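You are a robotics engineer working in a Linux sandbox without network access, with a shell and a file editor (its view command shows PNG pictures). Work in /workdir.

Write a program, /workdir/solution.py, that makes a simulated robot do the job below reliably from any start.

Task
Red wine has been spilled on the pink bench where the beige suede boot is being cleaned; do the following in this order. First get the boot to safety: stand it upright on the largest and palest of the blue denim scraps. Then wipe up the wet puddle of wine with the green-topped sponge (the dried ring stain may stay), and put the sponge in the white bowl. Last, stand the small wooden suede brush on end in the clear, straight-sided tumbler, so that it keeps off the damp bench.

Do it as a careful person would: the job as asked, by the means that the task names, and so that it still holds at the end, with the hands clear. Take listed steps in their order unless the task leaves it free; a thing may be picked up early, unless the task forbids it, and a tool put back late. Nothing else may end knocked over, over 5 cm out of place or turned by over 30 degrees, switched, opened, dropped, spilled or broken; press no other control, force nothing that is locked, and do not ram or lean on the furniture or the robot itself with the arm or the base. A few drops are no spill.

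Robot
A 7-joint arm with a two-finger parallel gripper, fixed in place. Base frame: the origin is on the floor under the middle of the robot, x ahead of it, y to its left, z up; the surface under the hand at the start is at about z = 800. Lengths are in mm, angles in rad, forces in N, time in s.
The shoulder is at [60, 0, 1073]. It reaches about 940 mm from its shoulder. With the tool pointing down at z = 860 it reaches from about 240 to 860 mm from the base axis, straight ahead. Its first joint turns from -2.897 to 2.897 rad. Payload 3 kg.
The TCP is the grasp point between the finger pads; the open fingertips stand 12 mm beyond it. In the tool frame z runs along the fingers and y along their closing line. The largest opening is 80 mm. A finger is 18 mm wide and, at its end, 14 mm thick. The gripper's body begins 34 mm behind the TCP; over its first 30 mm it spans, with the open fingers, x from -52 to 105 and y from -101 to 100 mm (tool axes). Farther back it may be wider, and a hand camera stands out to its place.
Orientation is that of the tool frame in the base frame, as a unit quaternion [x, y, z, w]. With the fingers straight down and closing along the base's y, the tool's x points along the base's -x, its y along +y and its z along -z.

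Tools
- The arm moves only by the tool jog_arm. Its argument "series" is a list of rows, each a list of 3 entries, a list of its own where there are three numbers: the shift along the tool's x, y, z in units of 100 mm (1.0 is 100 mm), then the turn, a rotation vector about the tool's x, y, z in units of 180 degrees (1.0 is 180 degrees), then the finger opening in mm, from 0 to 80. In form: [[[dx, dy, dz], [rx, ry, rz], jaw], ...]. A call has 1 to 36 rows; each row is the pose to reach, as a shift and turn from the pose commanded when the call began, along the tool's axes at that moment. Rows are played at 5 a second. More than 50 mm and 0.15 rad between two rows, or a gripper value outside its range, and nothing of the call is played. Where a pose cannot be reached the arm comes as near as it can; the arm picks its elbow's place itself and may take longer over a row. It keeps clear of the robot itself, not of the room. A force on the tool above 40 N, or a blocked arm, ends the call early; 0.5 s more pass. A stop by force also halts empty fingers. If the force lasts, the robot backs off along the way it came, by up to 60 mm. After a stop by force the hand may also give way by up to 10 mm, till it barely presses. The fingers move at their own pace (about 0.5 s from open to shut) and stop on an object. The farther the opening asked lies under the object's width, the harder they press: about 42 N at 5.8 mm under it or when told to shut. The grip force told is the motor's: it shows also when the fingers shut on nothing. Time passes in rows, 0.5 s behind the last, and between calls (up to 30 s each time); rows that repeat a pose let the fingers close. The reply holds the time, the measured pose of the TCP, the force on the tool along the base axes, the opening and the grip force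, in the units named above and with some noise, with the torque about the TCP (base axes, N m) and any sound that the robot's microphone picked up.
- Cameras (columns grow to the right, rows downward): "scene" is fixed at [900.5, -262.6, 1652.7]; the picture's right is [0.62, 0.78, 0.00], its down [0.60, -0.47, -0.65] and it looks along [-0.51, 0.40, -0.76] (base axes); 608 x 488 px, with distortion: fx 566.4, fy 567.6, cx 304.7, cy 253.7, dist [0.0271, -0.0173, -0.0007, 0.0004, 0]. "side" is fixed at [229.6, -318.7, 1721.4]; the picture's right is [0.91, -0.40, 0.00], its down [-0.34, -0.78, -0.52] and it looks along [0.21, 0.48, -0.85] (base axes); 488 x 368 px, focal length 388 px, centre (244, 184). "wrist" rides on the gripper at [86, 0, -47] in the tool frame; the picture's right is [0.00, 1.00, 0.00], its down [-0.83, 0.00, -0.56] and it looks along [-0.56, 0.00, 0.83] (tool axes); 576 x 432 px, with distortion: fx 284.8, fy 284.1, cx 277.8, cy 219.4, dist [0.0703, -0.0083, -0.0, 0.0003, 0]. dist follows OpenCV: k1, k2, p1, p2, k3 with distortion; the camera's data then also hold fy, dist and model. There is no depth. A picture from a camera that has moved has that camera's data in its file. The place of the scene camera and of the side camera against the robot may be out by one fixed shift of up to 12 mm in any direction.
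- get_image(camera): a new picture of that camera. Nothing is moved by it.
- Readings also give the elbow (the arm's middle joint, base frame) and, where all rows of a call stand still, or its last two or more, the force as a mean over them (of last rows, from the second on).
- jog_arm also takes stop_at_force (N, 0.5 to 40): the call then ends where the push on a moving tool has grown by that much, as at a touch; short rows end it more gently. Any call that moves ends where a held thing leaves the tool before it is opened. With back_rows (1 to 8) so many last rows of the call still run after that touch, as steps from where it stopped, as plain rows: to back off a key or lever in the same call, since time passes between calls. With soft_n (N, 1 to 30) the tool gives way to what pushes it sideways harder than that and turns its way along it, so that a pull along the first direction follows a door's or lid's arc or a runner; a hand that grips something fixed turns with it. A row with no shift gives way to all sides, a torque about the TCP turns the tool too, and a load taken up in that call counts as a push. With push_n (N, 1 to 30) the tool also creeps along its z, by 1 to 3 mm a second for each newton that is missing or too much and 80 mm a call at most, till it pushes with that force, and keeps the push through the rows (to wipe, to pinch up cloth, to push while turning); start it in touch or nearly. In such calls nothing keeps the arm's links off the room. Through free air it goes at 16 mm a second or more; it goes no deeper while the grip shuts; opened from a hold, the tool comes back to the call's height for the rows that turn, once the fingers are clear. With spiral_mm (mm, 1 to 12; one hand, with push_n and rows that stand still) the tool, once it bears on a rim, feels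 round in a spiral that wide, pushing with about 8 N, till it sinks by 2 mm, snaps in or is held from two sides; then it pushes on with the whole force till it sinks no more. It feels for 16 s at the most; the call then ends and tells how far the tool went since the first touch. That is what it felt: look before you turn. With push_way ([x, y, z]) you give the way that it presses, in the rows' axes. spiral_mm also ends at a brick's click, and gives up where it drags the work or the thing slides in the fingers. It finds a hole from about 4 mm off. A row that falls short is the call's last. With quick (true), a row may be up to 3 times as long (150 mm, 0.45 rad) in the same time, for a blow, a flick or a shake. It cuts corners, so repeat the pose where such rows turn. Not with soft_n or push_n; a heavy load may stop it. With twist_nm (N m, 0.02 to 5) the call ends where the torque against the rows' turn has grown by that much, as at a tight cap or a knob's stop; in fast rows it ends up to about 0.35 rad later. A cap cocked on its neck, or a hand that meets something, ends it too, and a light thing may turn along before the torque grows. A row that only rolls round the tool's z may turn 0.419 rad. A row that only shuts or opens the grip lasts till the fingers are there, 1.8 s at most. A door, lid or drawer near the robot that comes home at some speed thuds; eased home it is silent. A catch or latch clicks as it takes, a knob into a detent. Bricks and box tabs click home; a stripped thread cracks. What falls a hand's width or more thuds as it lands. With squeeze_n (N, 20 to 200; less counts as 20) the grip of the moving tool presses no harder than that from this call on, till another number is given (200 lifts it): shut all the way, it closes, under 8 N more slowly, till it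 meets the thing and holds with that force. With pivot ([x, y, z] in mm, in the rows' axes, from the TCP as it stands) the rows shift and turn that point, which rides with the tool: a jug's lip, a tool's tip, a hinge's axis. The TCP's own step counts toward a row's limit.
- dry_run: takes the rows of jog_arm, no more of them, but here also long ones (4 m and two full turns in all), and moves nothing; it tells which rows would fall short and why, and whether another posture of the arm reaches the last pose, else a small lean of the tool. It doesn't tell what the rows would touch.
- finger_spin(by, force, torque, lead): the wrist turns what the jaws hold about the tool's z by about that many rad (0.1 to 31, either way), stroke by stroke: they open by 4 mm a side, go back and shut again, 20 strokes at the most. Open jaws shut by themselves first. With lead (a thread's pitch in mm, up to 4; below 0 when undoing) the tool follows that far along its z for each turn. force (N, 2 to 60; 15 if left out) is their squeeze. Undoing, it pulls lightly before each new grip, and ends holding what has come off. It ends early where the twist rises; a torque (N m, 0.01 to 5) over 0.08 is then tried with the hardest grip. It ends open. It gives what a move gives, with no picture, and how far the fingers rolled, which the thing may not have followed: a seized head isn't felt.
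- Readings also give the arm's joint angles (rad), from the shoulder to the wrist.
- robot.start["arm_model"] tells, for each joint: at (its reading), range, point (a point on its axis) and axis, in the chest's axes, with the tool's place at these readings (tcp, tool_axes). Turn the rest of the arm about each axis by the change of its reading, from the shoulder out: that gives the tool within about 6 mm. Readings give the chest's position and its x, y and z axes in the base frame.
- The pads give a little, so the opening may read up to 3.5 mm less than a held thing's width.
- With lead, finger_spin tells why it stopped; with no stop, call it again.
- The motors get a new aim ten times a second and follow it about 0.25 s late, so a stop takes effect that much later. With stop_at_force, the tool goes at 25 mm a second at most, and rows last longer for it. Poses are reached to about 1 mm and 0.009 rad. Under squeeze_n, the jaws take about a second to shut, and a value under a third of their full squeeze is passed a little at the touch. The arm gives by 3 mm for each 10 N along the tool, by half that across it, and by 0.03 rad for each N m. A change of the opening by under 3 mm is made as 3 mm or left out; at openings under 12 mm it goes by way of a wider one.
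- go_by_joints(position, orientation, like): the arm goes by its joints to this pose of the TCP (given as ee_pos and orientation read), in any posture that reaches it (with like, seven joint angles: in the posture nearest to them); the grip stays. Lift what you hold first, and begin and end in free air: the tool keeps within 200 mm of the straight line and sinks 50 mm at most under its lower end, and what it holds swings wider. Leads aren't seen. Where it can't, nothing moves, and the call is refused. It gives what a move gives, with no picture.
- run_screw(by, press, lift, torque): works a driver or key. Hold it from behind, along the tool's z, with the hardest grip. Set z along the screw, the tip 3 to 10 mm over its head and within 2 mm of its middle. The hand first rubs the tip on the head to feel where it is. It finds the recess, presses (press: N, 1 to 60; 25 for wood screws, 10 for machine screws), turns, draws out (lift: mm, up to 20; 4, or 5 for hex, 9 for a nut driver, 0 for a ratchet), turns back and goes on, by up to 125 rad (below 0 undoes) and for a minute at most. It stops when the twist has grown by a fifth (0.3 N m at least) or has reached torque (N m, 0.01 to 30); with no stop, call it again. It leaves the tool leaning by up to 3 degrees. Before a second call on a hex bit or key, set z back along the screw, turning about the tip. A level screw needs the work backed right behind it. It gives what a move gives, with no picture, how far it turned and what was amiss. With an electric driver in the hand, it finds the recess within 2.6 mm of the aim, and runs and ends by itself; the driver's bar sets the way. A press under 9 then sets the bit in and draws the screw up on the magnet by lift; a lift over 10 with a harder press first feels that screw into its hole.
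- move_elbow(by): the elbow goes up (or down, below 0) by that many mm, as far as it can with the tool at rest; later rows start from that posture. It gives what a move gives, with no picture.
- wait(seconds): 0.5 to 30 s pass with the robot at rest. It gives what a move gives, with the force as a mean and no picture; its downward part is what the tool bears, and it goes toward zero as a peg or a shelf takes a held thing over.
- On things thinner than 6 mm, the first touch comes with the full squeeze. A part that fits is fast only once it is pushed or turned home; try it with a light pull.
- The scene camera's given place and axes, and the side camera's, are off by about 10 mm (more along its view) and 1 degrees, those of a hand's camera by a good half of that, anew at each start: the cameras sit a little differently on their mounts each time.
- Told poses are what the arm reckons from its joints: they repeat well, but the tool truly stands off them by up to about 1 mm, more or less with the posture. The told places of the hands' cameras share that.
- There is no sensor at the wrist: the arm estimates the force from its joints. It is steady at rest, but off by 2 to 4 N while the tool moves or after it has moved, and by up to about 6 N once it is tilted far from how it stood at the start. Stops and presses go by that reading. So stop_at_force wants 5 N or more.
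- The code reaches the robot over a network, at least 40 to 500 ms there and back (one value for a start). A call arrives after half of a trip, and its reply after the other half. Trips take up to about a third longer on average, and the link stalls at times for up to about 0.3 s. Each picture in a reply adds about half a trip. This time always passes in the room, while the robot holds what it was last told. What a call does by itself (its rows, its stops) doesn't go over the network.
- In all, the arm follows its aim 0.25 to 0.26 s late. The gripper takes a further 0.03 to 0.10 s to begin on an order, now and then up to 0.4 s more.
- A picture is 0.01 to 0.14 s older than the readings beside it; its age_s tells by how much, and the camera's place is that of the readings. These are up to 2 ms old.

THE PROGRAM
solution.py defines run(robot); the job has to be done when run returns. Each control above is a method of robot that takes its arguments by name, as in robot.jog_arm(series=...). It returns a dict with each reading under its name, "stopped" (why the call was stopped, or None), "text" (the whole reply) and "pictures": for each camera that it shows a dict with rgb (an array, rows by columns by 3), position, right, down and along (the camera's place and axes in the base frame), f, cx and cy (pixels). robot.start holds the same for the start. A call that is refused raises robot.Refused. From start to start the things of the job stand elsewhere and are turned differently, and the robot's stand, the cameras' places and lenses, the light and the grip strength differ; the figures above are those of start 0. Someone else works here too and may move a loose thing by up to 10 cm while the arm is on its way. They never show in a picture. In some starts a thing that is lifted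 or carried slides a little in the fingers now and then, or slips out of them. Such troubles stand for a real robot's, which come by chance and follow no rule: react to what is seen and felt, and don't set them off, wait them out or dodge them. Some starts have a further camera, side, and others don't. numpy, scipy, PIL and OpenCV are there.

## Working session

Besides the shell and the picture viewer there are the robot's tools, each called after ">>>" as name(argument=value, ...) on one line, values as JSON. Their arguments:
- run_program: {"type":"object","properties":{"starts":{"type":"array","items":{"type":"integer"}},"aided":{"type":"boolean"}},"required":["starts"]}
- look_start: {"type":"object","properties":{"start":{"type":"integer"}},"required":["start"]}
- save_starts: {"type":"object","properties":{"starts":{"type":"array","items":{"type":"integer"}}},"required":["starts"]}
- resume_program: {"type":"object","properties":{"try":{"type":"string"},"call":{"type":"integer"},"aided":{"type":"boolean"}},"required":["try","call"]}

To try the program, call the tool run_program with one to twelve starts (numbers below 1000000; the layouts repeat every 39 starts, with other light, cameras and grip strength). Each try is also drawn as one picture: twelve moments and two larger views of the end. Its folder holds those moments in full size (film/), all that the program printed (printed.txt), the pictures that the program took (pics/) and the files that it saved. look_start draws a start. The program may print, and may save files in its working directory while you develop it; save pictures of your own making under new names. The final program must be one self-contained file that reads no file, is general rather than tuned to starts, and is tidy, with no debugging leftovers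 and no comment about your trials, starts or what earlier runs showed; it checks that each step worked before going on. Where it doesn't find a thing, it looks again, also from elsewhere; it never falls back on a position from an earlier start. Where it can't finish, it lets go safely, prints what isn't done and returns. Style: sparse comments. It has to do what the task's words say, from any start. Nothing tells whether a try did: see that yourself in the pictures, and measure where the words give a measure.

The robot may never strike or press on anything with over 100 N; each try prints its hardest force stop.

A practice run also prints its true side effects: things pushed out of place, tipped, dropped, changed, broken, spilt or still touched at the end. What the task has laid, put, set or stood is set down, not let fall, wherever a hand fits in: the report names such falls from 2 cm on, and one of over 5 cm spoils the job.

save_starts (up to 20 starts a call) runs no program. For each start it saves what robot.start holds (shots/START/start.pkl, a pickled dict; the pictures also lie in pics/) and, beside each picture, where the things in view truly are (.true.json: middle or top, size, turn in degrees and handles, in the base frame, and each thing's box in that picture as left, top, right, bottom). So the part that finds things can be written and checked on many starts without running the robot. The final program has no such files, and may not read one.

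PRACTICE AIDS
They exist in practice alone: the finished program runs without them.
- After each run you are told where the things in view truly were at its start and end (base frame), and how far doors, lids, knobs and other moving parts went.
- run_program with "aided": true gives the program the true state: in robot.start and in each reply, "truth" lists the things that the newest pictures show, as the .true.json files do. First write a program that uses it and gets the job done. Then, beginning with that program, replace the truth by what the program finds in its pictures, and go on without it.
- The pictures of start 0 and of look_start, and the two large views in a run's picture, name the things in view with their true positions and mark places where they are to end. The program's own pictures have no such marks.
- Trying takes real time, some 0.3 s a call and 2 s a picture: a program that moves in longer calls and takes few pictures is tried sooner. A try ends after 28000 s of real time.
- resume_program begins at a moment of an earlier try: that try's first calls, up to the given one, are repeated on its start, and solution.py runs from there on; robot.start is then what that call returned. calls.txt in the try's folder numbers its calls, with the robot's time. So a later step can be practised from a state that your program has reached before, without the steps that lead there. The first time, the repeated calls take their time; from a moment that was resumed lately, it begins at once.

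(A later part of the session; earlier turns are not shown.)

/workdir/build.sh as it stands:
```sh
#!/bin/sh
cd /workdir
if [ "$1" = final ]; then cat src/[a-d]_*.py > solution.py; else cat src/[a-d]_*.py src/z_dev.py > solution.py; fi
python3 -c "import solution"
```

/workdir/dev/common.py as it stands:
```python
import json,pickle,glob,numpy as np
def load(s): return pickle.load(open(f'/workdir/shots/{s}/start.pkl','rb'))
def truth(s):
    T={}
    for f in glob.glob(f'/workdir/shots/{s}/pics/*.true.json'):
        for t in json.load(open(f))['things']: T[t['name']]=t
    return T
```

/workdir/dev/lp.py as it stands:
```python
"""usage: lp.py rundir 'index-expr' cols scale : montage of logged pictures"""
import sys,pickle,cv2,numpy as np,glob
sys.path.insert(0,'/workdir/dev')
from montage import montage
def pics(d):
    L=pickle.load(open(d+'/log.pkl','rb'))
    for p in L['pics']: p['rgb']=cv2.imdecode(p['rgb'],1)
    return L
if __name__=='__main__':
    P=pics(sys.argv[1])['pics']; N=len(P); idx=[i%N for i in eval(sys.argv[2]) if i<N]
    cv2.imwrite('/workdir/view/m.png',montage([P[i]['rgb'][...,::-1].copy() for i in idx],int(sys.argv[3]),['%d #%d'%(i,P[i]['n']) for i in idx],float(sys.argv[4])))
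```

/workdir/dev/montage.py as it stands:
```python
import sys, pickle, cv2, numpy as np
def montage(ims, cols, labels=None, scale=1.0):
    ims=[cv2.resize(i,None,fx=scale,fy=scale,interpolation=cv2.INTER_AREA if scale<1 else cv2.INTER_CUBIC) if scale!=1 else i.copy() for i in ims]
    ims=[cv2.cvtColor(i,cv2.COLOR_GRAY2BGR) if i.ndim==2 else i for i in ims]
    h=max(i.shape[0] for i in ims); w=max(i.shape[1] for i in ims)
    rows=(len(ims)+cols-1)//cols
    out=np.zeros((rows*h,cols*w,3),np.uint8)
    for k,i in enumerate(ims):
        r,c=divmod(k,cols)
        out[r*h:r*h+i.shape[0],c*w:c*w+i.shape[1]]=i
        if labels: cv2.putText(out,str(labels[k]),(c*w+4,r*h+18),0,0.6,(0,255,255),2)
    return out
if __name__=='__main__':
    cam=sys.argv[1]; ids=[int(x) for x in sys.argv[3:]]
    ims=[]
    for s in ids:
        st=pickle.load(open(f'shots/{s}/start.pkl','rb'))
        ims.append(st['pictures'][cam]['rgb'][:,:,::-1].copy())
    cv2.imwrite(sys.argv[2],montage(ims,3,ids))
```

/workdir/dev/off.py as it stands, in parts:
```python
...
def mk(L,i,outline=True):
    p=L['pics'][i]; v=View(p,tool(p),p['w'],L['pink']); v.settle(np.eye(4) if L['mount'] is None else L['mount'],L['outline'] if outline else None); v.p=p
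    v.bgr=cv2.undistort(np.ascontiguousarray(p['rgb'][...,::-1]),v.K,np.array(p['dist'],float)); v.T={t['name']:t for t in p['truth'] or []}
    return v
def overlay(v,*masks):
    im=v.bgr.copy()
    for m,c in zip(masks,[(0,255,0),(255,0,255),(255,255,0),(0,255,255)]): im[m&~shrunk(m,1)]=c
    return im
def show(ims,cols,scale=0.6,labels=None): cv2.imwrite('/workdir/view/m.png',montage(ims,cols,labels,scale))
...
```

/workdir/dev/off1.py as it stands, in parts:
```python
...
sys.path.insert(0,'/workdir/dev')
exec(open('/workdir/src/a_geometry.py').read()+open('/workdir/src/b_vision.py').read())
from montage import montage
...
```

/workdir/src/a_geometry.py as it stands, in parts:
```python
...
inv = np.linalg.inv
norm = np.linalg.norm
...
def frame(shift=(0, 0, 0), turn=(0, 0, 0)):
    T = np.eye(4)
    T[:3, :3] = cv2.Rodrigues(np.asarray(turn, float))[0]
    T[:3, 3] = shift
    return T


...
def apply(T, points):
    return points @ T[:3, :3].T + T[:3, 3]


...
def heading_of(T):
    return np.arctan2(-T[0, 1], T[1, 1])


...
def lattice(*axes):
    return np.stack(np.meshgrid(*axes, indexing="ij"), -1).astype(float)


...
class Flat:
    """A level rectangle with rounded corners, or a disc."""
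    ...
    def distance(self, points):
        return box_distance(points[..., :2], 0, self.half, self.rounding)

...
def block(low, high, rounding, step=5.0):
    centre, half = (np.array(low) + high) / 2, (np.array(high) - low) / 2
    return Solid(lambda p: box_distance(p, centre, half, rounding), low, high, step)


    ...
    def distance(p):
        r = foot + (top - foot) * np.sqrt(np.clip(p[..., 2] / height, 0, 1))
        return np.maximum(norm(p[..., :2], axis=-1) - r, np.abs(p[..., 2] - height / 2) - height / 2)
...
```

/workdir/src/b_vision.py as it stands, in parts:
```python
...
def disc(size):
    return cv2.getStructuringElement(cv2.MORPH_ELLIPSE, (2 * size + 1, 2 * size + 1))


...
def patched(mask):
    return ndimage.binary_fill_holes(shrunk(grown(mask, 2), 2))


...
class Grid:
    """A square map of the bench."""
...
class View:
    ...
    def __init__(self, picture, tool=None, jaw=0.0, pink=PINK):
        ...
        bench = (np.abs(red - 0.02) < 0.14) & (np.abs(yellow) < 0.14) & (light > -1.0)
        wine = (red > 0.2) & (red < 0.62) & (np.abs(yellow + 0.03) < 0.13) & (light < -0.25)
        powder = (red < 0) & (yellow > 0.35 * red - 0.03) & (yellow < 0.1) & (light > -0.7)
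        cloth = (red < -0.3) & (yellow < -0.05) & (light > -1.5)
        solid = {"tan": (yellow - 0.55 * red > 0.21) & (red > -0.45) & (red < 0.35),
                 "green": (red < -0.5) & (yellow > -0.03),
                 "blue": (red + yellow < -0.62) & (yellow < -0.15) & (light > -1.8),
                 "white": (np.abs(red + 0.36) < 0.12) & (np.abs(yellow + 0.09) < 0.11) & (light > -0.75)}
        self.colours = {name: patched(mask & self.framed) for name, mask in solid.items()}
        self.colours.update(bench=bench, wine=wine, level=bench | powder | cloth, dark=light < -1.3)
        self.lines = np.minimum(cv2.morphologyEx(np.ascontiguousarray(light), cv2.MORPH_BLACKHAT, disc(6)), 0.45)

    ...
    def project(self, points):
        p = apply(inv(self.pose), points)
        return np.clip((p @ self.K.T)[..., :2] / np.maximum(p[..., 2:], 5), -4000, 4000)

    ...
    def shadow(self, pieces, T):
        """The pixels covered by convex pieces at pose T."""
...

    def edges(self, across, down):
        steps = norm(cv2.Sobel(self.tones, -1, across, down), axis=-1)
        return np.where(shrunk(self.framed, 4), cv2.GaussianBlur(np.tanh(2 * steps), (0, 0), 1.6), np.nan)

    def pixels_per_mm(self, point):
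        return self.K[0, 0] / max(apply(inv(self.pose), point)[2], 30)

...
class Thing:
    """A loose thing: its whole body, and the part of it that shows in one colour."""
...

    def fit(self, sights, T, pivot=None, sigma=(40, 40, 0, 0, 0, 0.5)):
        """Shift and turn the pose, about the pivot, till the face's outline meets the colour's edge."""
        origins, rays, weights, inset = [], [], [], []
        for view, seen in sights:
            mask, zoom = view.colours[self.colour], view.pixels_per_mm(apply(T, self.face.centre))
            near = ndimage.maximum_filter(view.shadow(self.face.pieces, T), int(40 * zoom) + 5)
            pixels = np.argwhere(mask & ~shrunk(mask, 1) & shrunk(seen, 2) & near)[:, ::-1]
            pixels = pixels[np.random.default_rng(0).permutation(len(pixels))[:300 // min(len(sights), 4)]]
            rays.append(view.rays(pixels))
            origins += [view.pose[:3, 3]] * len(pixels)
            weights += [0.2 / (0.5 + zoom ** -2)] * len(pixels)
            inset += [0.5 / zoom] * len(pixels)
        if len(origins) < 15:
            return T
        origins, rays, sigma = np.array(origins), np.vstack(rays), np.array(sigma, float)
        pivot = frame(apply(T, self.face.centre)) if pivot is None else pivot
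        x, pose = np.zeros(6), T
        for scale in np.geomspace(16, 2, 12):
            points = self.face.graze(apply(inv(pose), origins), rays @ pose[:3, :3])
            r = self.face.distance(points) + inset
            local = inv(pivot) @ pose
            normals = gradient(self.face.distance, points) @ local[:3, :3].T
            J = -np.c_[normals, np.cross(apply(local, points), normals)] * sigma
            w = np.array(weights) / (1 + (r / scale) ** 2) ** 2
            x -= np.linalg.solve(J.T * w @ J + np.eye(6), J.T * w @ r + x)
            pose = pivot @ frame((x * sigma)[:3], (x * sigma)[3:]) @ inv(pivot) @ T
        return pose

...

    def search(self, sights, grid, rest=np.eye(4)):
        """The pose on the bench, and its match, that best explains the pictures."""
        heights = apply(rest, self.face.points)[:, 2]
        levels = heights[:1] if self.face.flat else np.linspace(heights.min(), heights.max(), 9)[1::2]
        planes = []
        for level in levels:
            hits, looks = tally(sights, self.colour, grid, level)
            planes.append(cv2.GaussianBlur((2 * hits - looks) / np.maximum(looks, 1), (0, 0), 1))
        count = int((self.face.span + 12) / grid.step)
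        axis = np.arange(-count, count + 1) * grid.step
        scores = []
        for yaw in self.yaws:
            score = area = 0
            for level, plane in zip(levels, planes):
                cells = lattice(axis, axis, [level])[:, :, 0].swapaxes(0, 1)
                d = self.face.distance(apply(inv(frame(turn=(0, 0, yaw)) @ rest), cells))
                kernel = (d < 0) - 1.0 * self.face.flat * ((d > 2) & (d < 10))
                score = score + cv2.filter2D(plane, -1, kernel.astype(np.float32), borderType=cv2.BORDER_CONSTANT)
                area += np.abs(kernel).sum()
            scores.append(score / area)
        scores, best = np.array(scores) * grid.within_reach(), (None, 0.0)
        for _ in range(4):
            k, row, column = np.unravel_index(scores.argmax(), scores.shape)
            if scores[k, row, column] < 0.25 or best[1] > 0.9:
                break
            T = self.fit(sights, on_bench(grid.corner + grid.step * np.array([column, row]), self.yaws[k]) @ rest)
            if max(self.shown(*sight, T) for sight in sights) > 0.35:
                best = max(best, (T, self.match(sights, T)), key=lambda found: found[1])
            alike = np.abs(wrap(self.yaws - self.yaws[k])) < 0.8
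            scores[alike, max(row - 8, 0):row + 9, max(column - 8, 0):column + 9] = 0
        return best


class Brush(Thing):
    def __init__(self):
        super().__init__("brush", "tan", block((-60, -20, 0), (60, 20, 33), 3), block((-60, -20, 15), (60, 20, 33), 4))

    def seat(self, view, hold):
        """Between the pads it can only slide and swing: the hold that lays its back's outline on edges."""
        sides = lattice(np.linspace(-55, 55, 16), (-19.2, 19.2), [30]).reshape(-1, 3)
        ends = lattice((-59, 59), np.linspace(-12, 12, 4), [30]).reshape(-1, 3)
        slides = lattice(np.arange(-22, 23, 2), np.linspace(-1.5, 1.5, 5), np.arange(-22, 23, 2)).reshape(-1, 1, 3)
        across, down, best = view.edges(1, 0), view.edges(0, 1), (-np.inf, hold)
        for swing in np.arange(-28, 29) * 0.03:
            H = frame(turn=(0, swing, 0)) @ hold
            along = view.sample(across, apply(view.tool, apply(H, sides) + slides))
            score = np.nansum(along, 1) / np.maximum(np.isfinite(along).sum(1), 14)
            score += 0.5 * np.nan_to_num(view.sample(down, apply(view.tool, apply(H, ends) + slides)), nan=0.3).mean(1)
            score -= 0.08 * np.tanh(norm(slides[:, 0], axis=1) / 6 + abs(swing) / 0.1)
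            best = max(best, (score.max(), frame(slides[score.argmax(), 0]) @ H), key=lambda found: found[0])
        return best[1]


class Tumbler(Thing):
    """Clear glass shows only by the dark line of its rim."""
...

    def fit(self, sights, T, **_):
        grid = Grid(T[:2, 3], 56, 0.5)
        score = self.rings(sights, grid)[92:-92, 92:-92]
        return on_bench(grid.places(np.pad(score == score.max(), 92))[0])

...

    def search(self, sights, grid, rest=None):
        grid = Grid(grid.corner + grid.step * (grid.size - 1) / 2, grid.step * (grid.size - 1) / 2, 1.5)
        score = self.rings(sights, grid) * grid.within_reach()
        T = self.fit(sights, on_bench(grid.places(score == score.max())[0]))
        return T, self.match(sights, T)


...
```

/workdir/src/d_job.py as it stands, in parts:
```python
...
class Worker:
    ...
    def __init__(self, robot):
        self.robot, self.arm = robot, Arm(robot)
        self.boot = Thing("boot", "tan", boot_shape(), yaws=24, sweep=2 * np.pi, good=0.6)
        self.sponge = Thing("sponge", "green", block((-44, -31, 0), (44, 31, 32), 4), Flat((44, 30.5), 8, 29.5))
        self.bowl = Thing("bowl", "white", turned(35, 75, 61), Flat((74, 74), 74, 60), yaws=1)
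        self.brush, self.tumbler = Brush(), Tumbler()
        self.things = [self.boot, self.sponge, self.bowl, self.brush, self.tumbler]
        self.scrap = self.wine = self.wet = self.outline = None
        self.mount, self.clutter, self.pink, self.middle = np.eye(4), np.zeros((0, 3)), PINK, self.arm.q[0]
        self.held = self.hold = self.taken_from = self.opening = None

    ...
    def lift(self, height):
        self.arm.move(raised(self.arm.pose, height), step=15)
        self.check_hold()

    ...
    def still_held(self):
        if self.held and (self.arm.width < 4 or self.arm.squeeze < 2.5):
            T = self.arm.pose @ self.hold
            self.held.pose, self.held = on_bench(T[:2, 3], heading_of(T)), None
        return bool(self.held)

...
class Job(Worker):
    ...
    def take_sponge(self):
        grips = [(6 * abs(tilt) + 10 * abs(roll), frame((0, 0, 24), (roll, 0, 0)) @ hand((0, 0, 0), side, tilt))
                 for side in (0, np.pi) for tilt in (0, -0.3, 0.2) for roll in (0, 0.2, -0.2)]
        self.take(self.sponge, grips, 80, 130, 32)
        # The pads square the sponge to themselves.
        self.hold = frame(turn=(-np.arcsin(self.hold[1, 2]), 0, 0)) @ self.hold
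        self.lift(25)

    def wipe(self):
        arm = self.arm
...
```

```bash
cd /workdir && cat > dev/t2.py <<'E'
exec(open('/workdir/dev/off.py').read())
ims=[];lab=[]
for d,idx in (('runs/014_start292',[37,42,46,47]),('runs/014_start532',[31,35,36,37])):
    L=pics(d)
    for i in idx:
        v=mk(L,i); t=v.T.get('suede brush')
        if not t: print('no',d,i); continue
        print(t)
        c=v.project(np.array(t['centre'],float)); z=v.pixels_per_mm(np.array(t['centre'],float)); r=int(95*z)
        im=overlay(v,v.colours['tan'],v.colours['dark'])
        for a in (v.bgr,im):
            a=np.pad(a,((400,400),(400,400),(0,0)))[int(c[1])+400-r:int(c[1])+400+r,int(c[0])+400-r:int(c[0])+400+r]
            ims.append(cv2.resize(a,(300,300),interpolation=cv2.INTER_CUBIC)); lab.append('%s %d'%(d[-3:],i))
show(ims,4,1.0,lab)
E
python3 dev/t2.py
```

```text
{'name': 'suede brush', 'centre': [499.0, -133.0, 816.0], 'size': [120.0, 40.0, 33.0], 'yaw': -105.0, 'tilt': 0, 'foot_top_z': [800.0, 833.0]}
{'name': 'suede brush', 'centre': [545.0, -191.0, 816.0], 'size': [120.0, 40.0, 33.0], 'yaw': -105.0, 'tilt': 180, 'foot_top_z': [800.0, 833.0]}
{'name': 'suede brush', 'centre': [545.0, -191.0, 816.0], 'size': [120.0, 40.0, 33.0], 'yaw': -105.0, 'tilt': 180, 'foot_top_z': [800.0, 833.0]}
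{'name': 'suede brush', 'centre': [545.0, -191.0, 816.0], 'size': [120.0, 40.0, 33.0], 'yaw': -105.0, 'tilt': 180, 'foot_top_z': [800.0, 833.0]}
{'name': 'suede brush', 'centre': [365.0, 361.0, 820.0], 'size': [120.0, 40.0, 33.0], 'yaw': -73.0, 'tilt': 82, 'foot_top_z': [798.0, 842.0]}
{'name': 'suede brush', 'centre': [365.0, 361.0, 820.0], 'size': [120.0, 40.0, 33.0], 'yaw': -73.0, 'tilt': 82, 'foot_top_z': [798.0, 842.0]}
{'name': 'suede brush', 'centre': [365.0, 361.0, 820.0], 'size': [120.0, 40.0, 33.0], 'yaw': -73.0, 'tilt': 82, 'foot_top_z': [798.0, 842.0]}
{'name': 'suede brush', 'centre': [365.0, 361.0, 820.0], 'size': [120.0, 40.0, 33.0], 'yaw': -73.0, 'tilt': 82, 'foot_top_z': [798.0, 842.0]}
```

View /workdir/view/m.png

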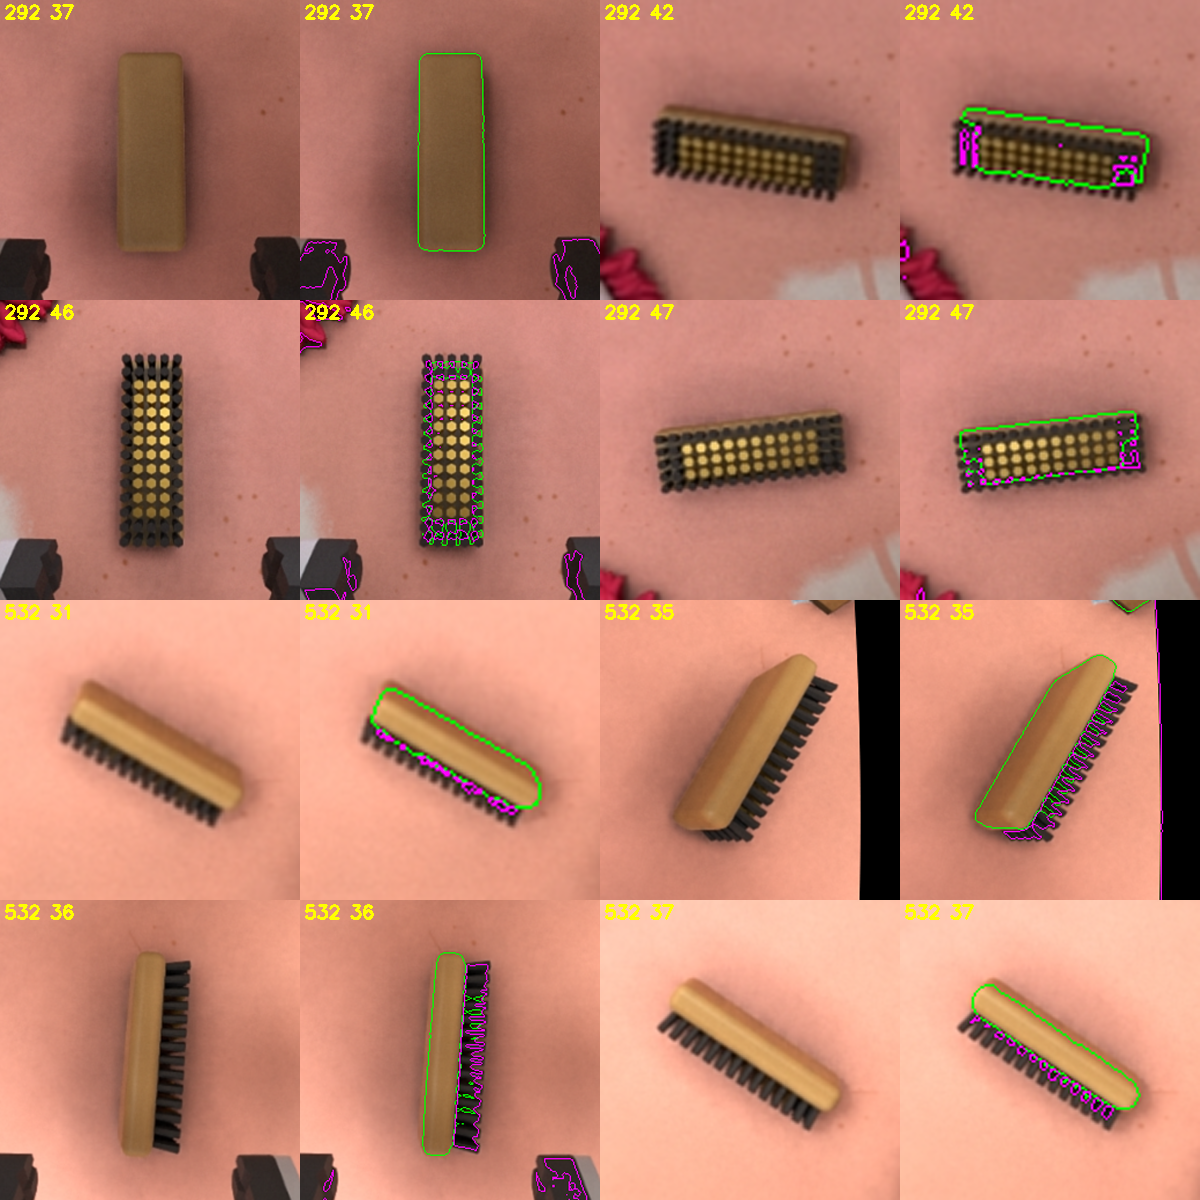

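```bash
cd /workdir && cat > dev/t2.py <<'E'
exec(open('/workdir/dev/off.py').read())
ims=[];lab=[]
for d,idx in (('runs/014_start292',[42,46,47]),('runs/014_start532',[31,35,36])):
    L=pics(d)
    for i in idx:
        v=mk(L,i); t=v.T.get('suede brush')
        c=v.project(np.array(t['centre'],float)); z=v.pixels_per_mm(np.array(t['centre'],float)); r=int(85*z)
        red,yellow,light=np.moveaxis(v.tones,-1,0)
        g=lambda a,lo,hi:cv2.applyColorMap(np.clip((a-lo)/(hi-lo)*255,0,255).astype(np.uint8),cv2.COLORMAP_TURBO)
        m=patched(v.colours['tan']|((light<-0.55)&(red+0.1*light<-0.12)))
        for a in (g(red,-0.5,0.3),g(yellow,-0.3,0.5),g(light,-2,0),overlay(v,m)):
            a=np.pad(a,((400,400),(400,400),(0,0)))[int(c[1])+400-r:int(c[1])+400+r,int(c[0])+400-r:int(c[0])+400+r]
            ims.append(cv2.resize(a,(240,240),interpolation=cv2.INTER_CUBIC)); lab.append('%s %d'%(d[-3:],i))
show(ims,4,1.0,lab)
E
python3 dev/t2.py
```

```text
(no output)
```

View /workdir/view/m.png

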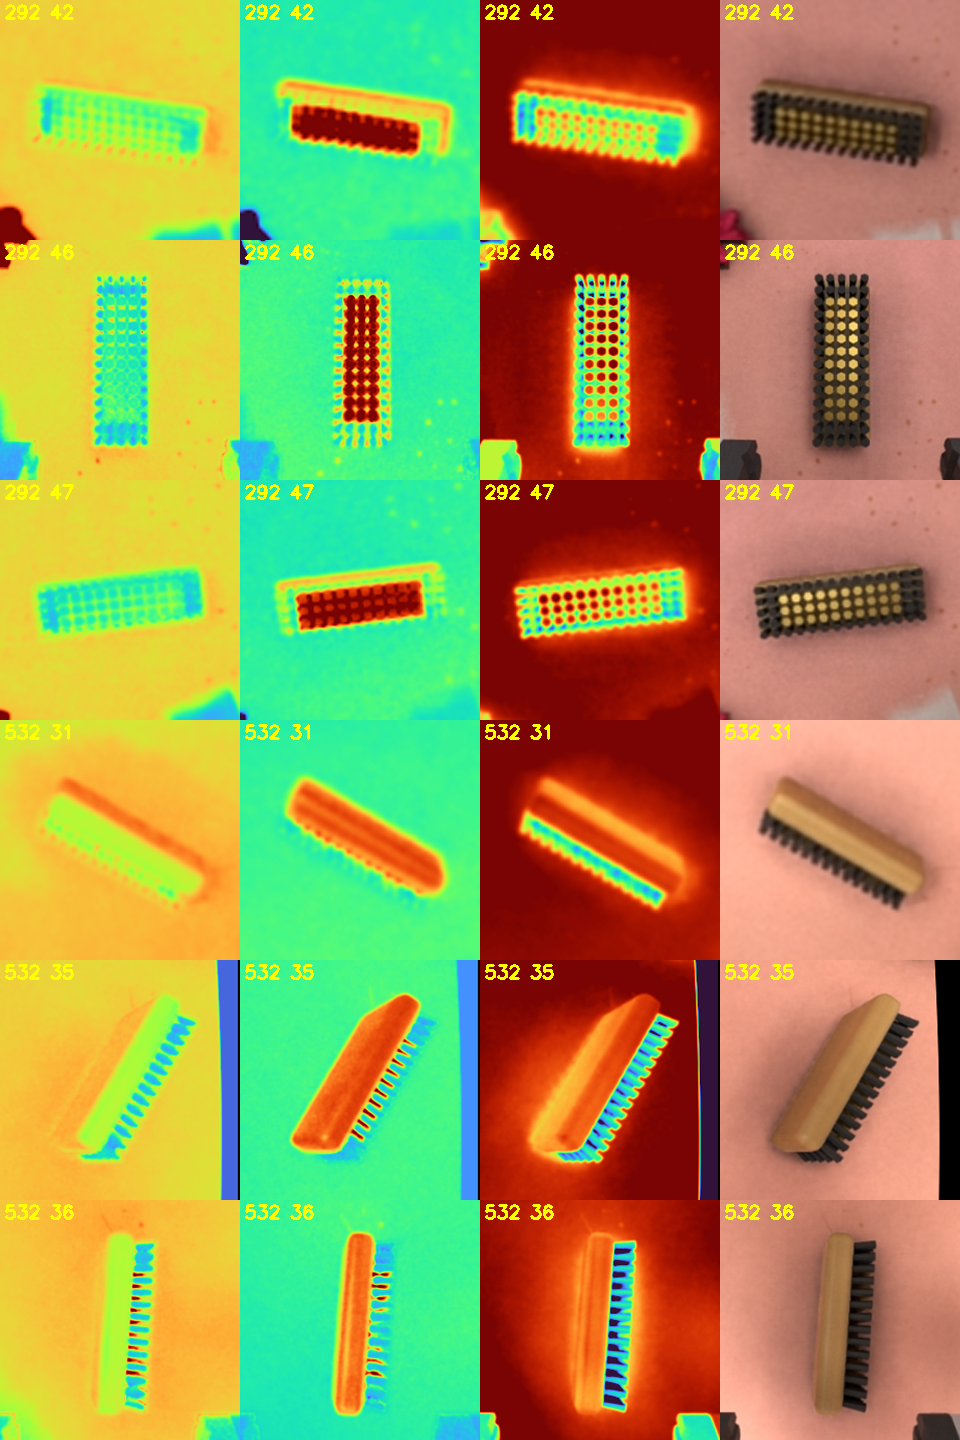

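```bash
cd /workdir && python3 - <<'E'
import re
p='src/b_vision.py'; s=open(p).read()
s=s.replace('''        self.colours = {name: patched(mask & self.framed) for name, mask in solid.items()}
''','''        solid["motley"] = solid["tan"] | solid["green"] | (light < -0.65) & (red < -0.02) & (yellow > -0.2)
        self.colours = {name: patched(mask & self.framed) for name, mask in solid.items()}
''')
s=s.replace('''    def edges(self, across, down):
        steps = norm(cv2.Sobel(self.tones, -1, across, down), axis=-1)
''','''    def edges(self, across, down, grain=0):
        steps = norm(cv2.Sobel(cv2.morphologyEx(self.tones, cv2.MORPH_OPEN, disc(grain)), -1, across, down), axis=-1)
''')
s=s.replace('''    def fit(self, sights, T, pivot=None, sigma=(40, 40, 0, 0, 0, 0.5)):
        """Shift and turn the pose, about the pivot, till the face's outline meets the colour's edge."""
''','''    def tumble(self):
        """From now on any of its sides may be up."""

    def fit(self, sights, T):
        """Shift and turn the pose till the face's outline meets the colour's edge."""
''')
s=s.replace('''        origins, rays, sigma = np.array(origins), np.vstack(rays), np.array(sigma, float)
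        pivot = frame(apply(T, self.face.centre)) if pivot is None else pivot
        x, pose = np.zeros(6), T
''','''        origins, rays, sigma = np.array(origins), np.vstack(rays), np.array([40, 40, 0, 0, 0, 0.5])
        x, pose, pivot = np.zeros(6), T, frame(apply(T, self.face.centre))
''')
s=s.replace('''    def search(self, sights, grid, rest=np.eye(4)):
        """The pose on the bench, and its match, that best explains the pictures."""
        heights = apply(rest, self.face.points)[:, 2]
''','''    def search(self, sights, grid):
        """The pose on the bench, and its match, that best explains the pictures."""
        heights = self.face.points[:, 2]
''')
s=s.replace("self.face.distance(apply(inv(frame(turn=(0, 0, yaw)) @ rest), cells))","self.face.distance(apply(frame(turn=(0, 0, -yaw)), cells))")
s=s.replace("self.yaws[k]) @ rest)","self.yaws[k]))")
s=s.replace("def search(self, sights, grid, rest=None):","def search(self, sights, grid):").replace("def fit(self, sights, T, **_):","def fit(self, sights, T):")
s=s.replace('''class Brush(Thing):
    def __init__(self):
        super().__init__("brush", "tan", block((-60, -20, 0), (60, 20, 33), 3), block((-60, -20, 15), (60, 20, 33), 4))

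''','''class Sponge(Thing):
    def __init__(self):
        super().__init__("sponge", "green", block((-44, -31, 0), (44, 31, 32), 4), Flat((44, 30.5), 8, 29.5))

    def tumble(self):
        self.colour, self.face = "motley", self.body


class Brush(Thing):
    def __init__(self):
        super().__init__("brush", "tan", block((-60, -20, 0), (60, 20, 33), 3), block((-60, -20, 15), (60, 20, 33), 4))
        self.width, self.tumbled = 40.0, False

    def tumble(self, width=36.5):
        self.colour, self.width, self.tumbled = "motley", width, True
        self.body = self.face = block((-60, -width / 2, 0), (60, width / 2, 73 - width), 5)

''')
s=s.replace('''        """Between the pads it can only slide and swing: the hold that lays its back's outline on edges."""
        sides = lattice(np.linspace(-55, 55, 16), (-19.2, 19.2), [30]).reshape(-1, 3)
        ends = lattice((-59, 59), np.linspace(-12, 12, 4), [30]).reshape(-1, 3)
''','''        """Between the pads it can only slide and swing: the hold that lays its outline on edges."""
        half, top, grain = self.width / 2 - 0.8, 70 - self.width, 10 * self.tumbled
        sides = lattice(np.linspace(-55, 55, 16), (-half, half), [top]).reshape(-1, 3)
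        ends = lattice((-59, 59), np.linspace(-12, 12, 4), [top]).reshape(-1, 3)
''')
s=s.replace("view.edges(1, 0), view.edges(0, 1), (-np.inf, hold)","view.edges(1, 0, grain), view.edges(0, 1, grain), (-np.inf, hold)")
open(p,'w').write(s)
p='src/d_job.py'; s=open(p).read()
s=s.replace('''        self.sponge = Thing("sponge", "green", block((-44, -31, 0), (44, 31, 32), 4), Flat((44, 30.5), 8, 29.5))
''','')
s=s.replace("self.brush, self.tumbler = Brush(), Tumbler()","self.sponge, self.brush, self.tumbler = Sponge(), Brush(), Tumbler()")
s=s.replace('''            T = self.arm.pose @ self.hold
            self.held.pose, self.held = on_bench''','''            T = self.arm.pose @ self.hold
            self.held.tumble()
            self.held.pose, self.held = on_bench''')
s=s.replace('''            raise
        self.lift(25)
''','''            raise
        if self.brush.tumbled:
            self.brush.tumble(33.0 if self.arm.width < 36 else 40.0)
        self.lift(25)
''')
open(p,'w').write(s)
E
./build.sh
cat > dev/t2.py <<'E'
exec(open('/workdir/dev/off.py').read())
ims=[];lab=[]
for d,idx in (('runs/014_start292',[33,35,37,38,39,42,46,47]),('runs/014_start532',[25,30,31,35,36,37,38,39])):
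    L=pics(d); b=Brush(); b.tumble()
    for i in idx:
        v=mk(L,i); t=v.T.get('suede brush')
        if not t: print('no',d,i); continue
        T,m=b.search([(v,v.seen)],Grid(t['centre'],260,4.0))
        print(d,i,t['tilt'],T is not None and (np.round(T[:2,3]-t['centre'][:2],1), round((np.degrees(heading_of(T))-t['yaw']+90)%180-90,1)),round(m,2))
        ims.append(overlay(v,v.colours['motley']&v.seen,v.shadow(b.face.pieces,T) if T is not None else v.seen)); lab.append('%s %d'%(d[-3:],i))
show(ims,4,0.62,lab)
E
python3 dev/t2.py
```

```text
runs/014_start292 33 0 (array([1.2, 0.3]), np.float64(-0.1)) 0.96
runs/014_start292 35 0 (array([0.8, 0.7]), np.float64(-0.6)) 1.0
runs/014_start292 37 0 (array([-0. ,  0.4]), np.float64(-0.5)) 1.0
runs/014_start292 38 0 (array([0.5, 1.9]), np.float64(-0.3)) 0.98
runs/014_start292 39 0 (array([0.7, 2.8]), np.float64(-0.4)) 1.0
runs/014_start292 42 180 (array([-2. , -2.4]), np.float64(2.0)) 0.87
runs/014_start292 46 180 (array([0.5, 4.1]), np.float64(-0.5)) 0.94
runs/014_start292 47 180 (array([-1.8, -2.8]), np.float64(-0.5)) 0.95
runs/014_start532 25 0 False 0.0
runs/014_start532 30 82 (array([1. , 2.9]), np.float64(-4.6)) 0.84
runs/014_start532 31 82 (array([0. , 2.8]), np.float64(-4.7)) 0.84
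runs/014_start532 35 82 (array([1.1, 2.3]), np.float64(-0.9)) 0.98
runs/014_start532 36 82 (array([2.9, 0.8]), np.float64(0.4)) 0.97
runs/014_start532 37 82 (array([ 1.3, -0. ]), np.float64(-5.5)) 0.87
runs/014_start532 38 82 (array([ 1.7, -0.1]), np.float64(-3.5)) 0.93
runs/014_start532 39 82 (array([-32.9, 191.5]), np.float64(-34.4)) 0.57
```

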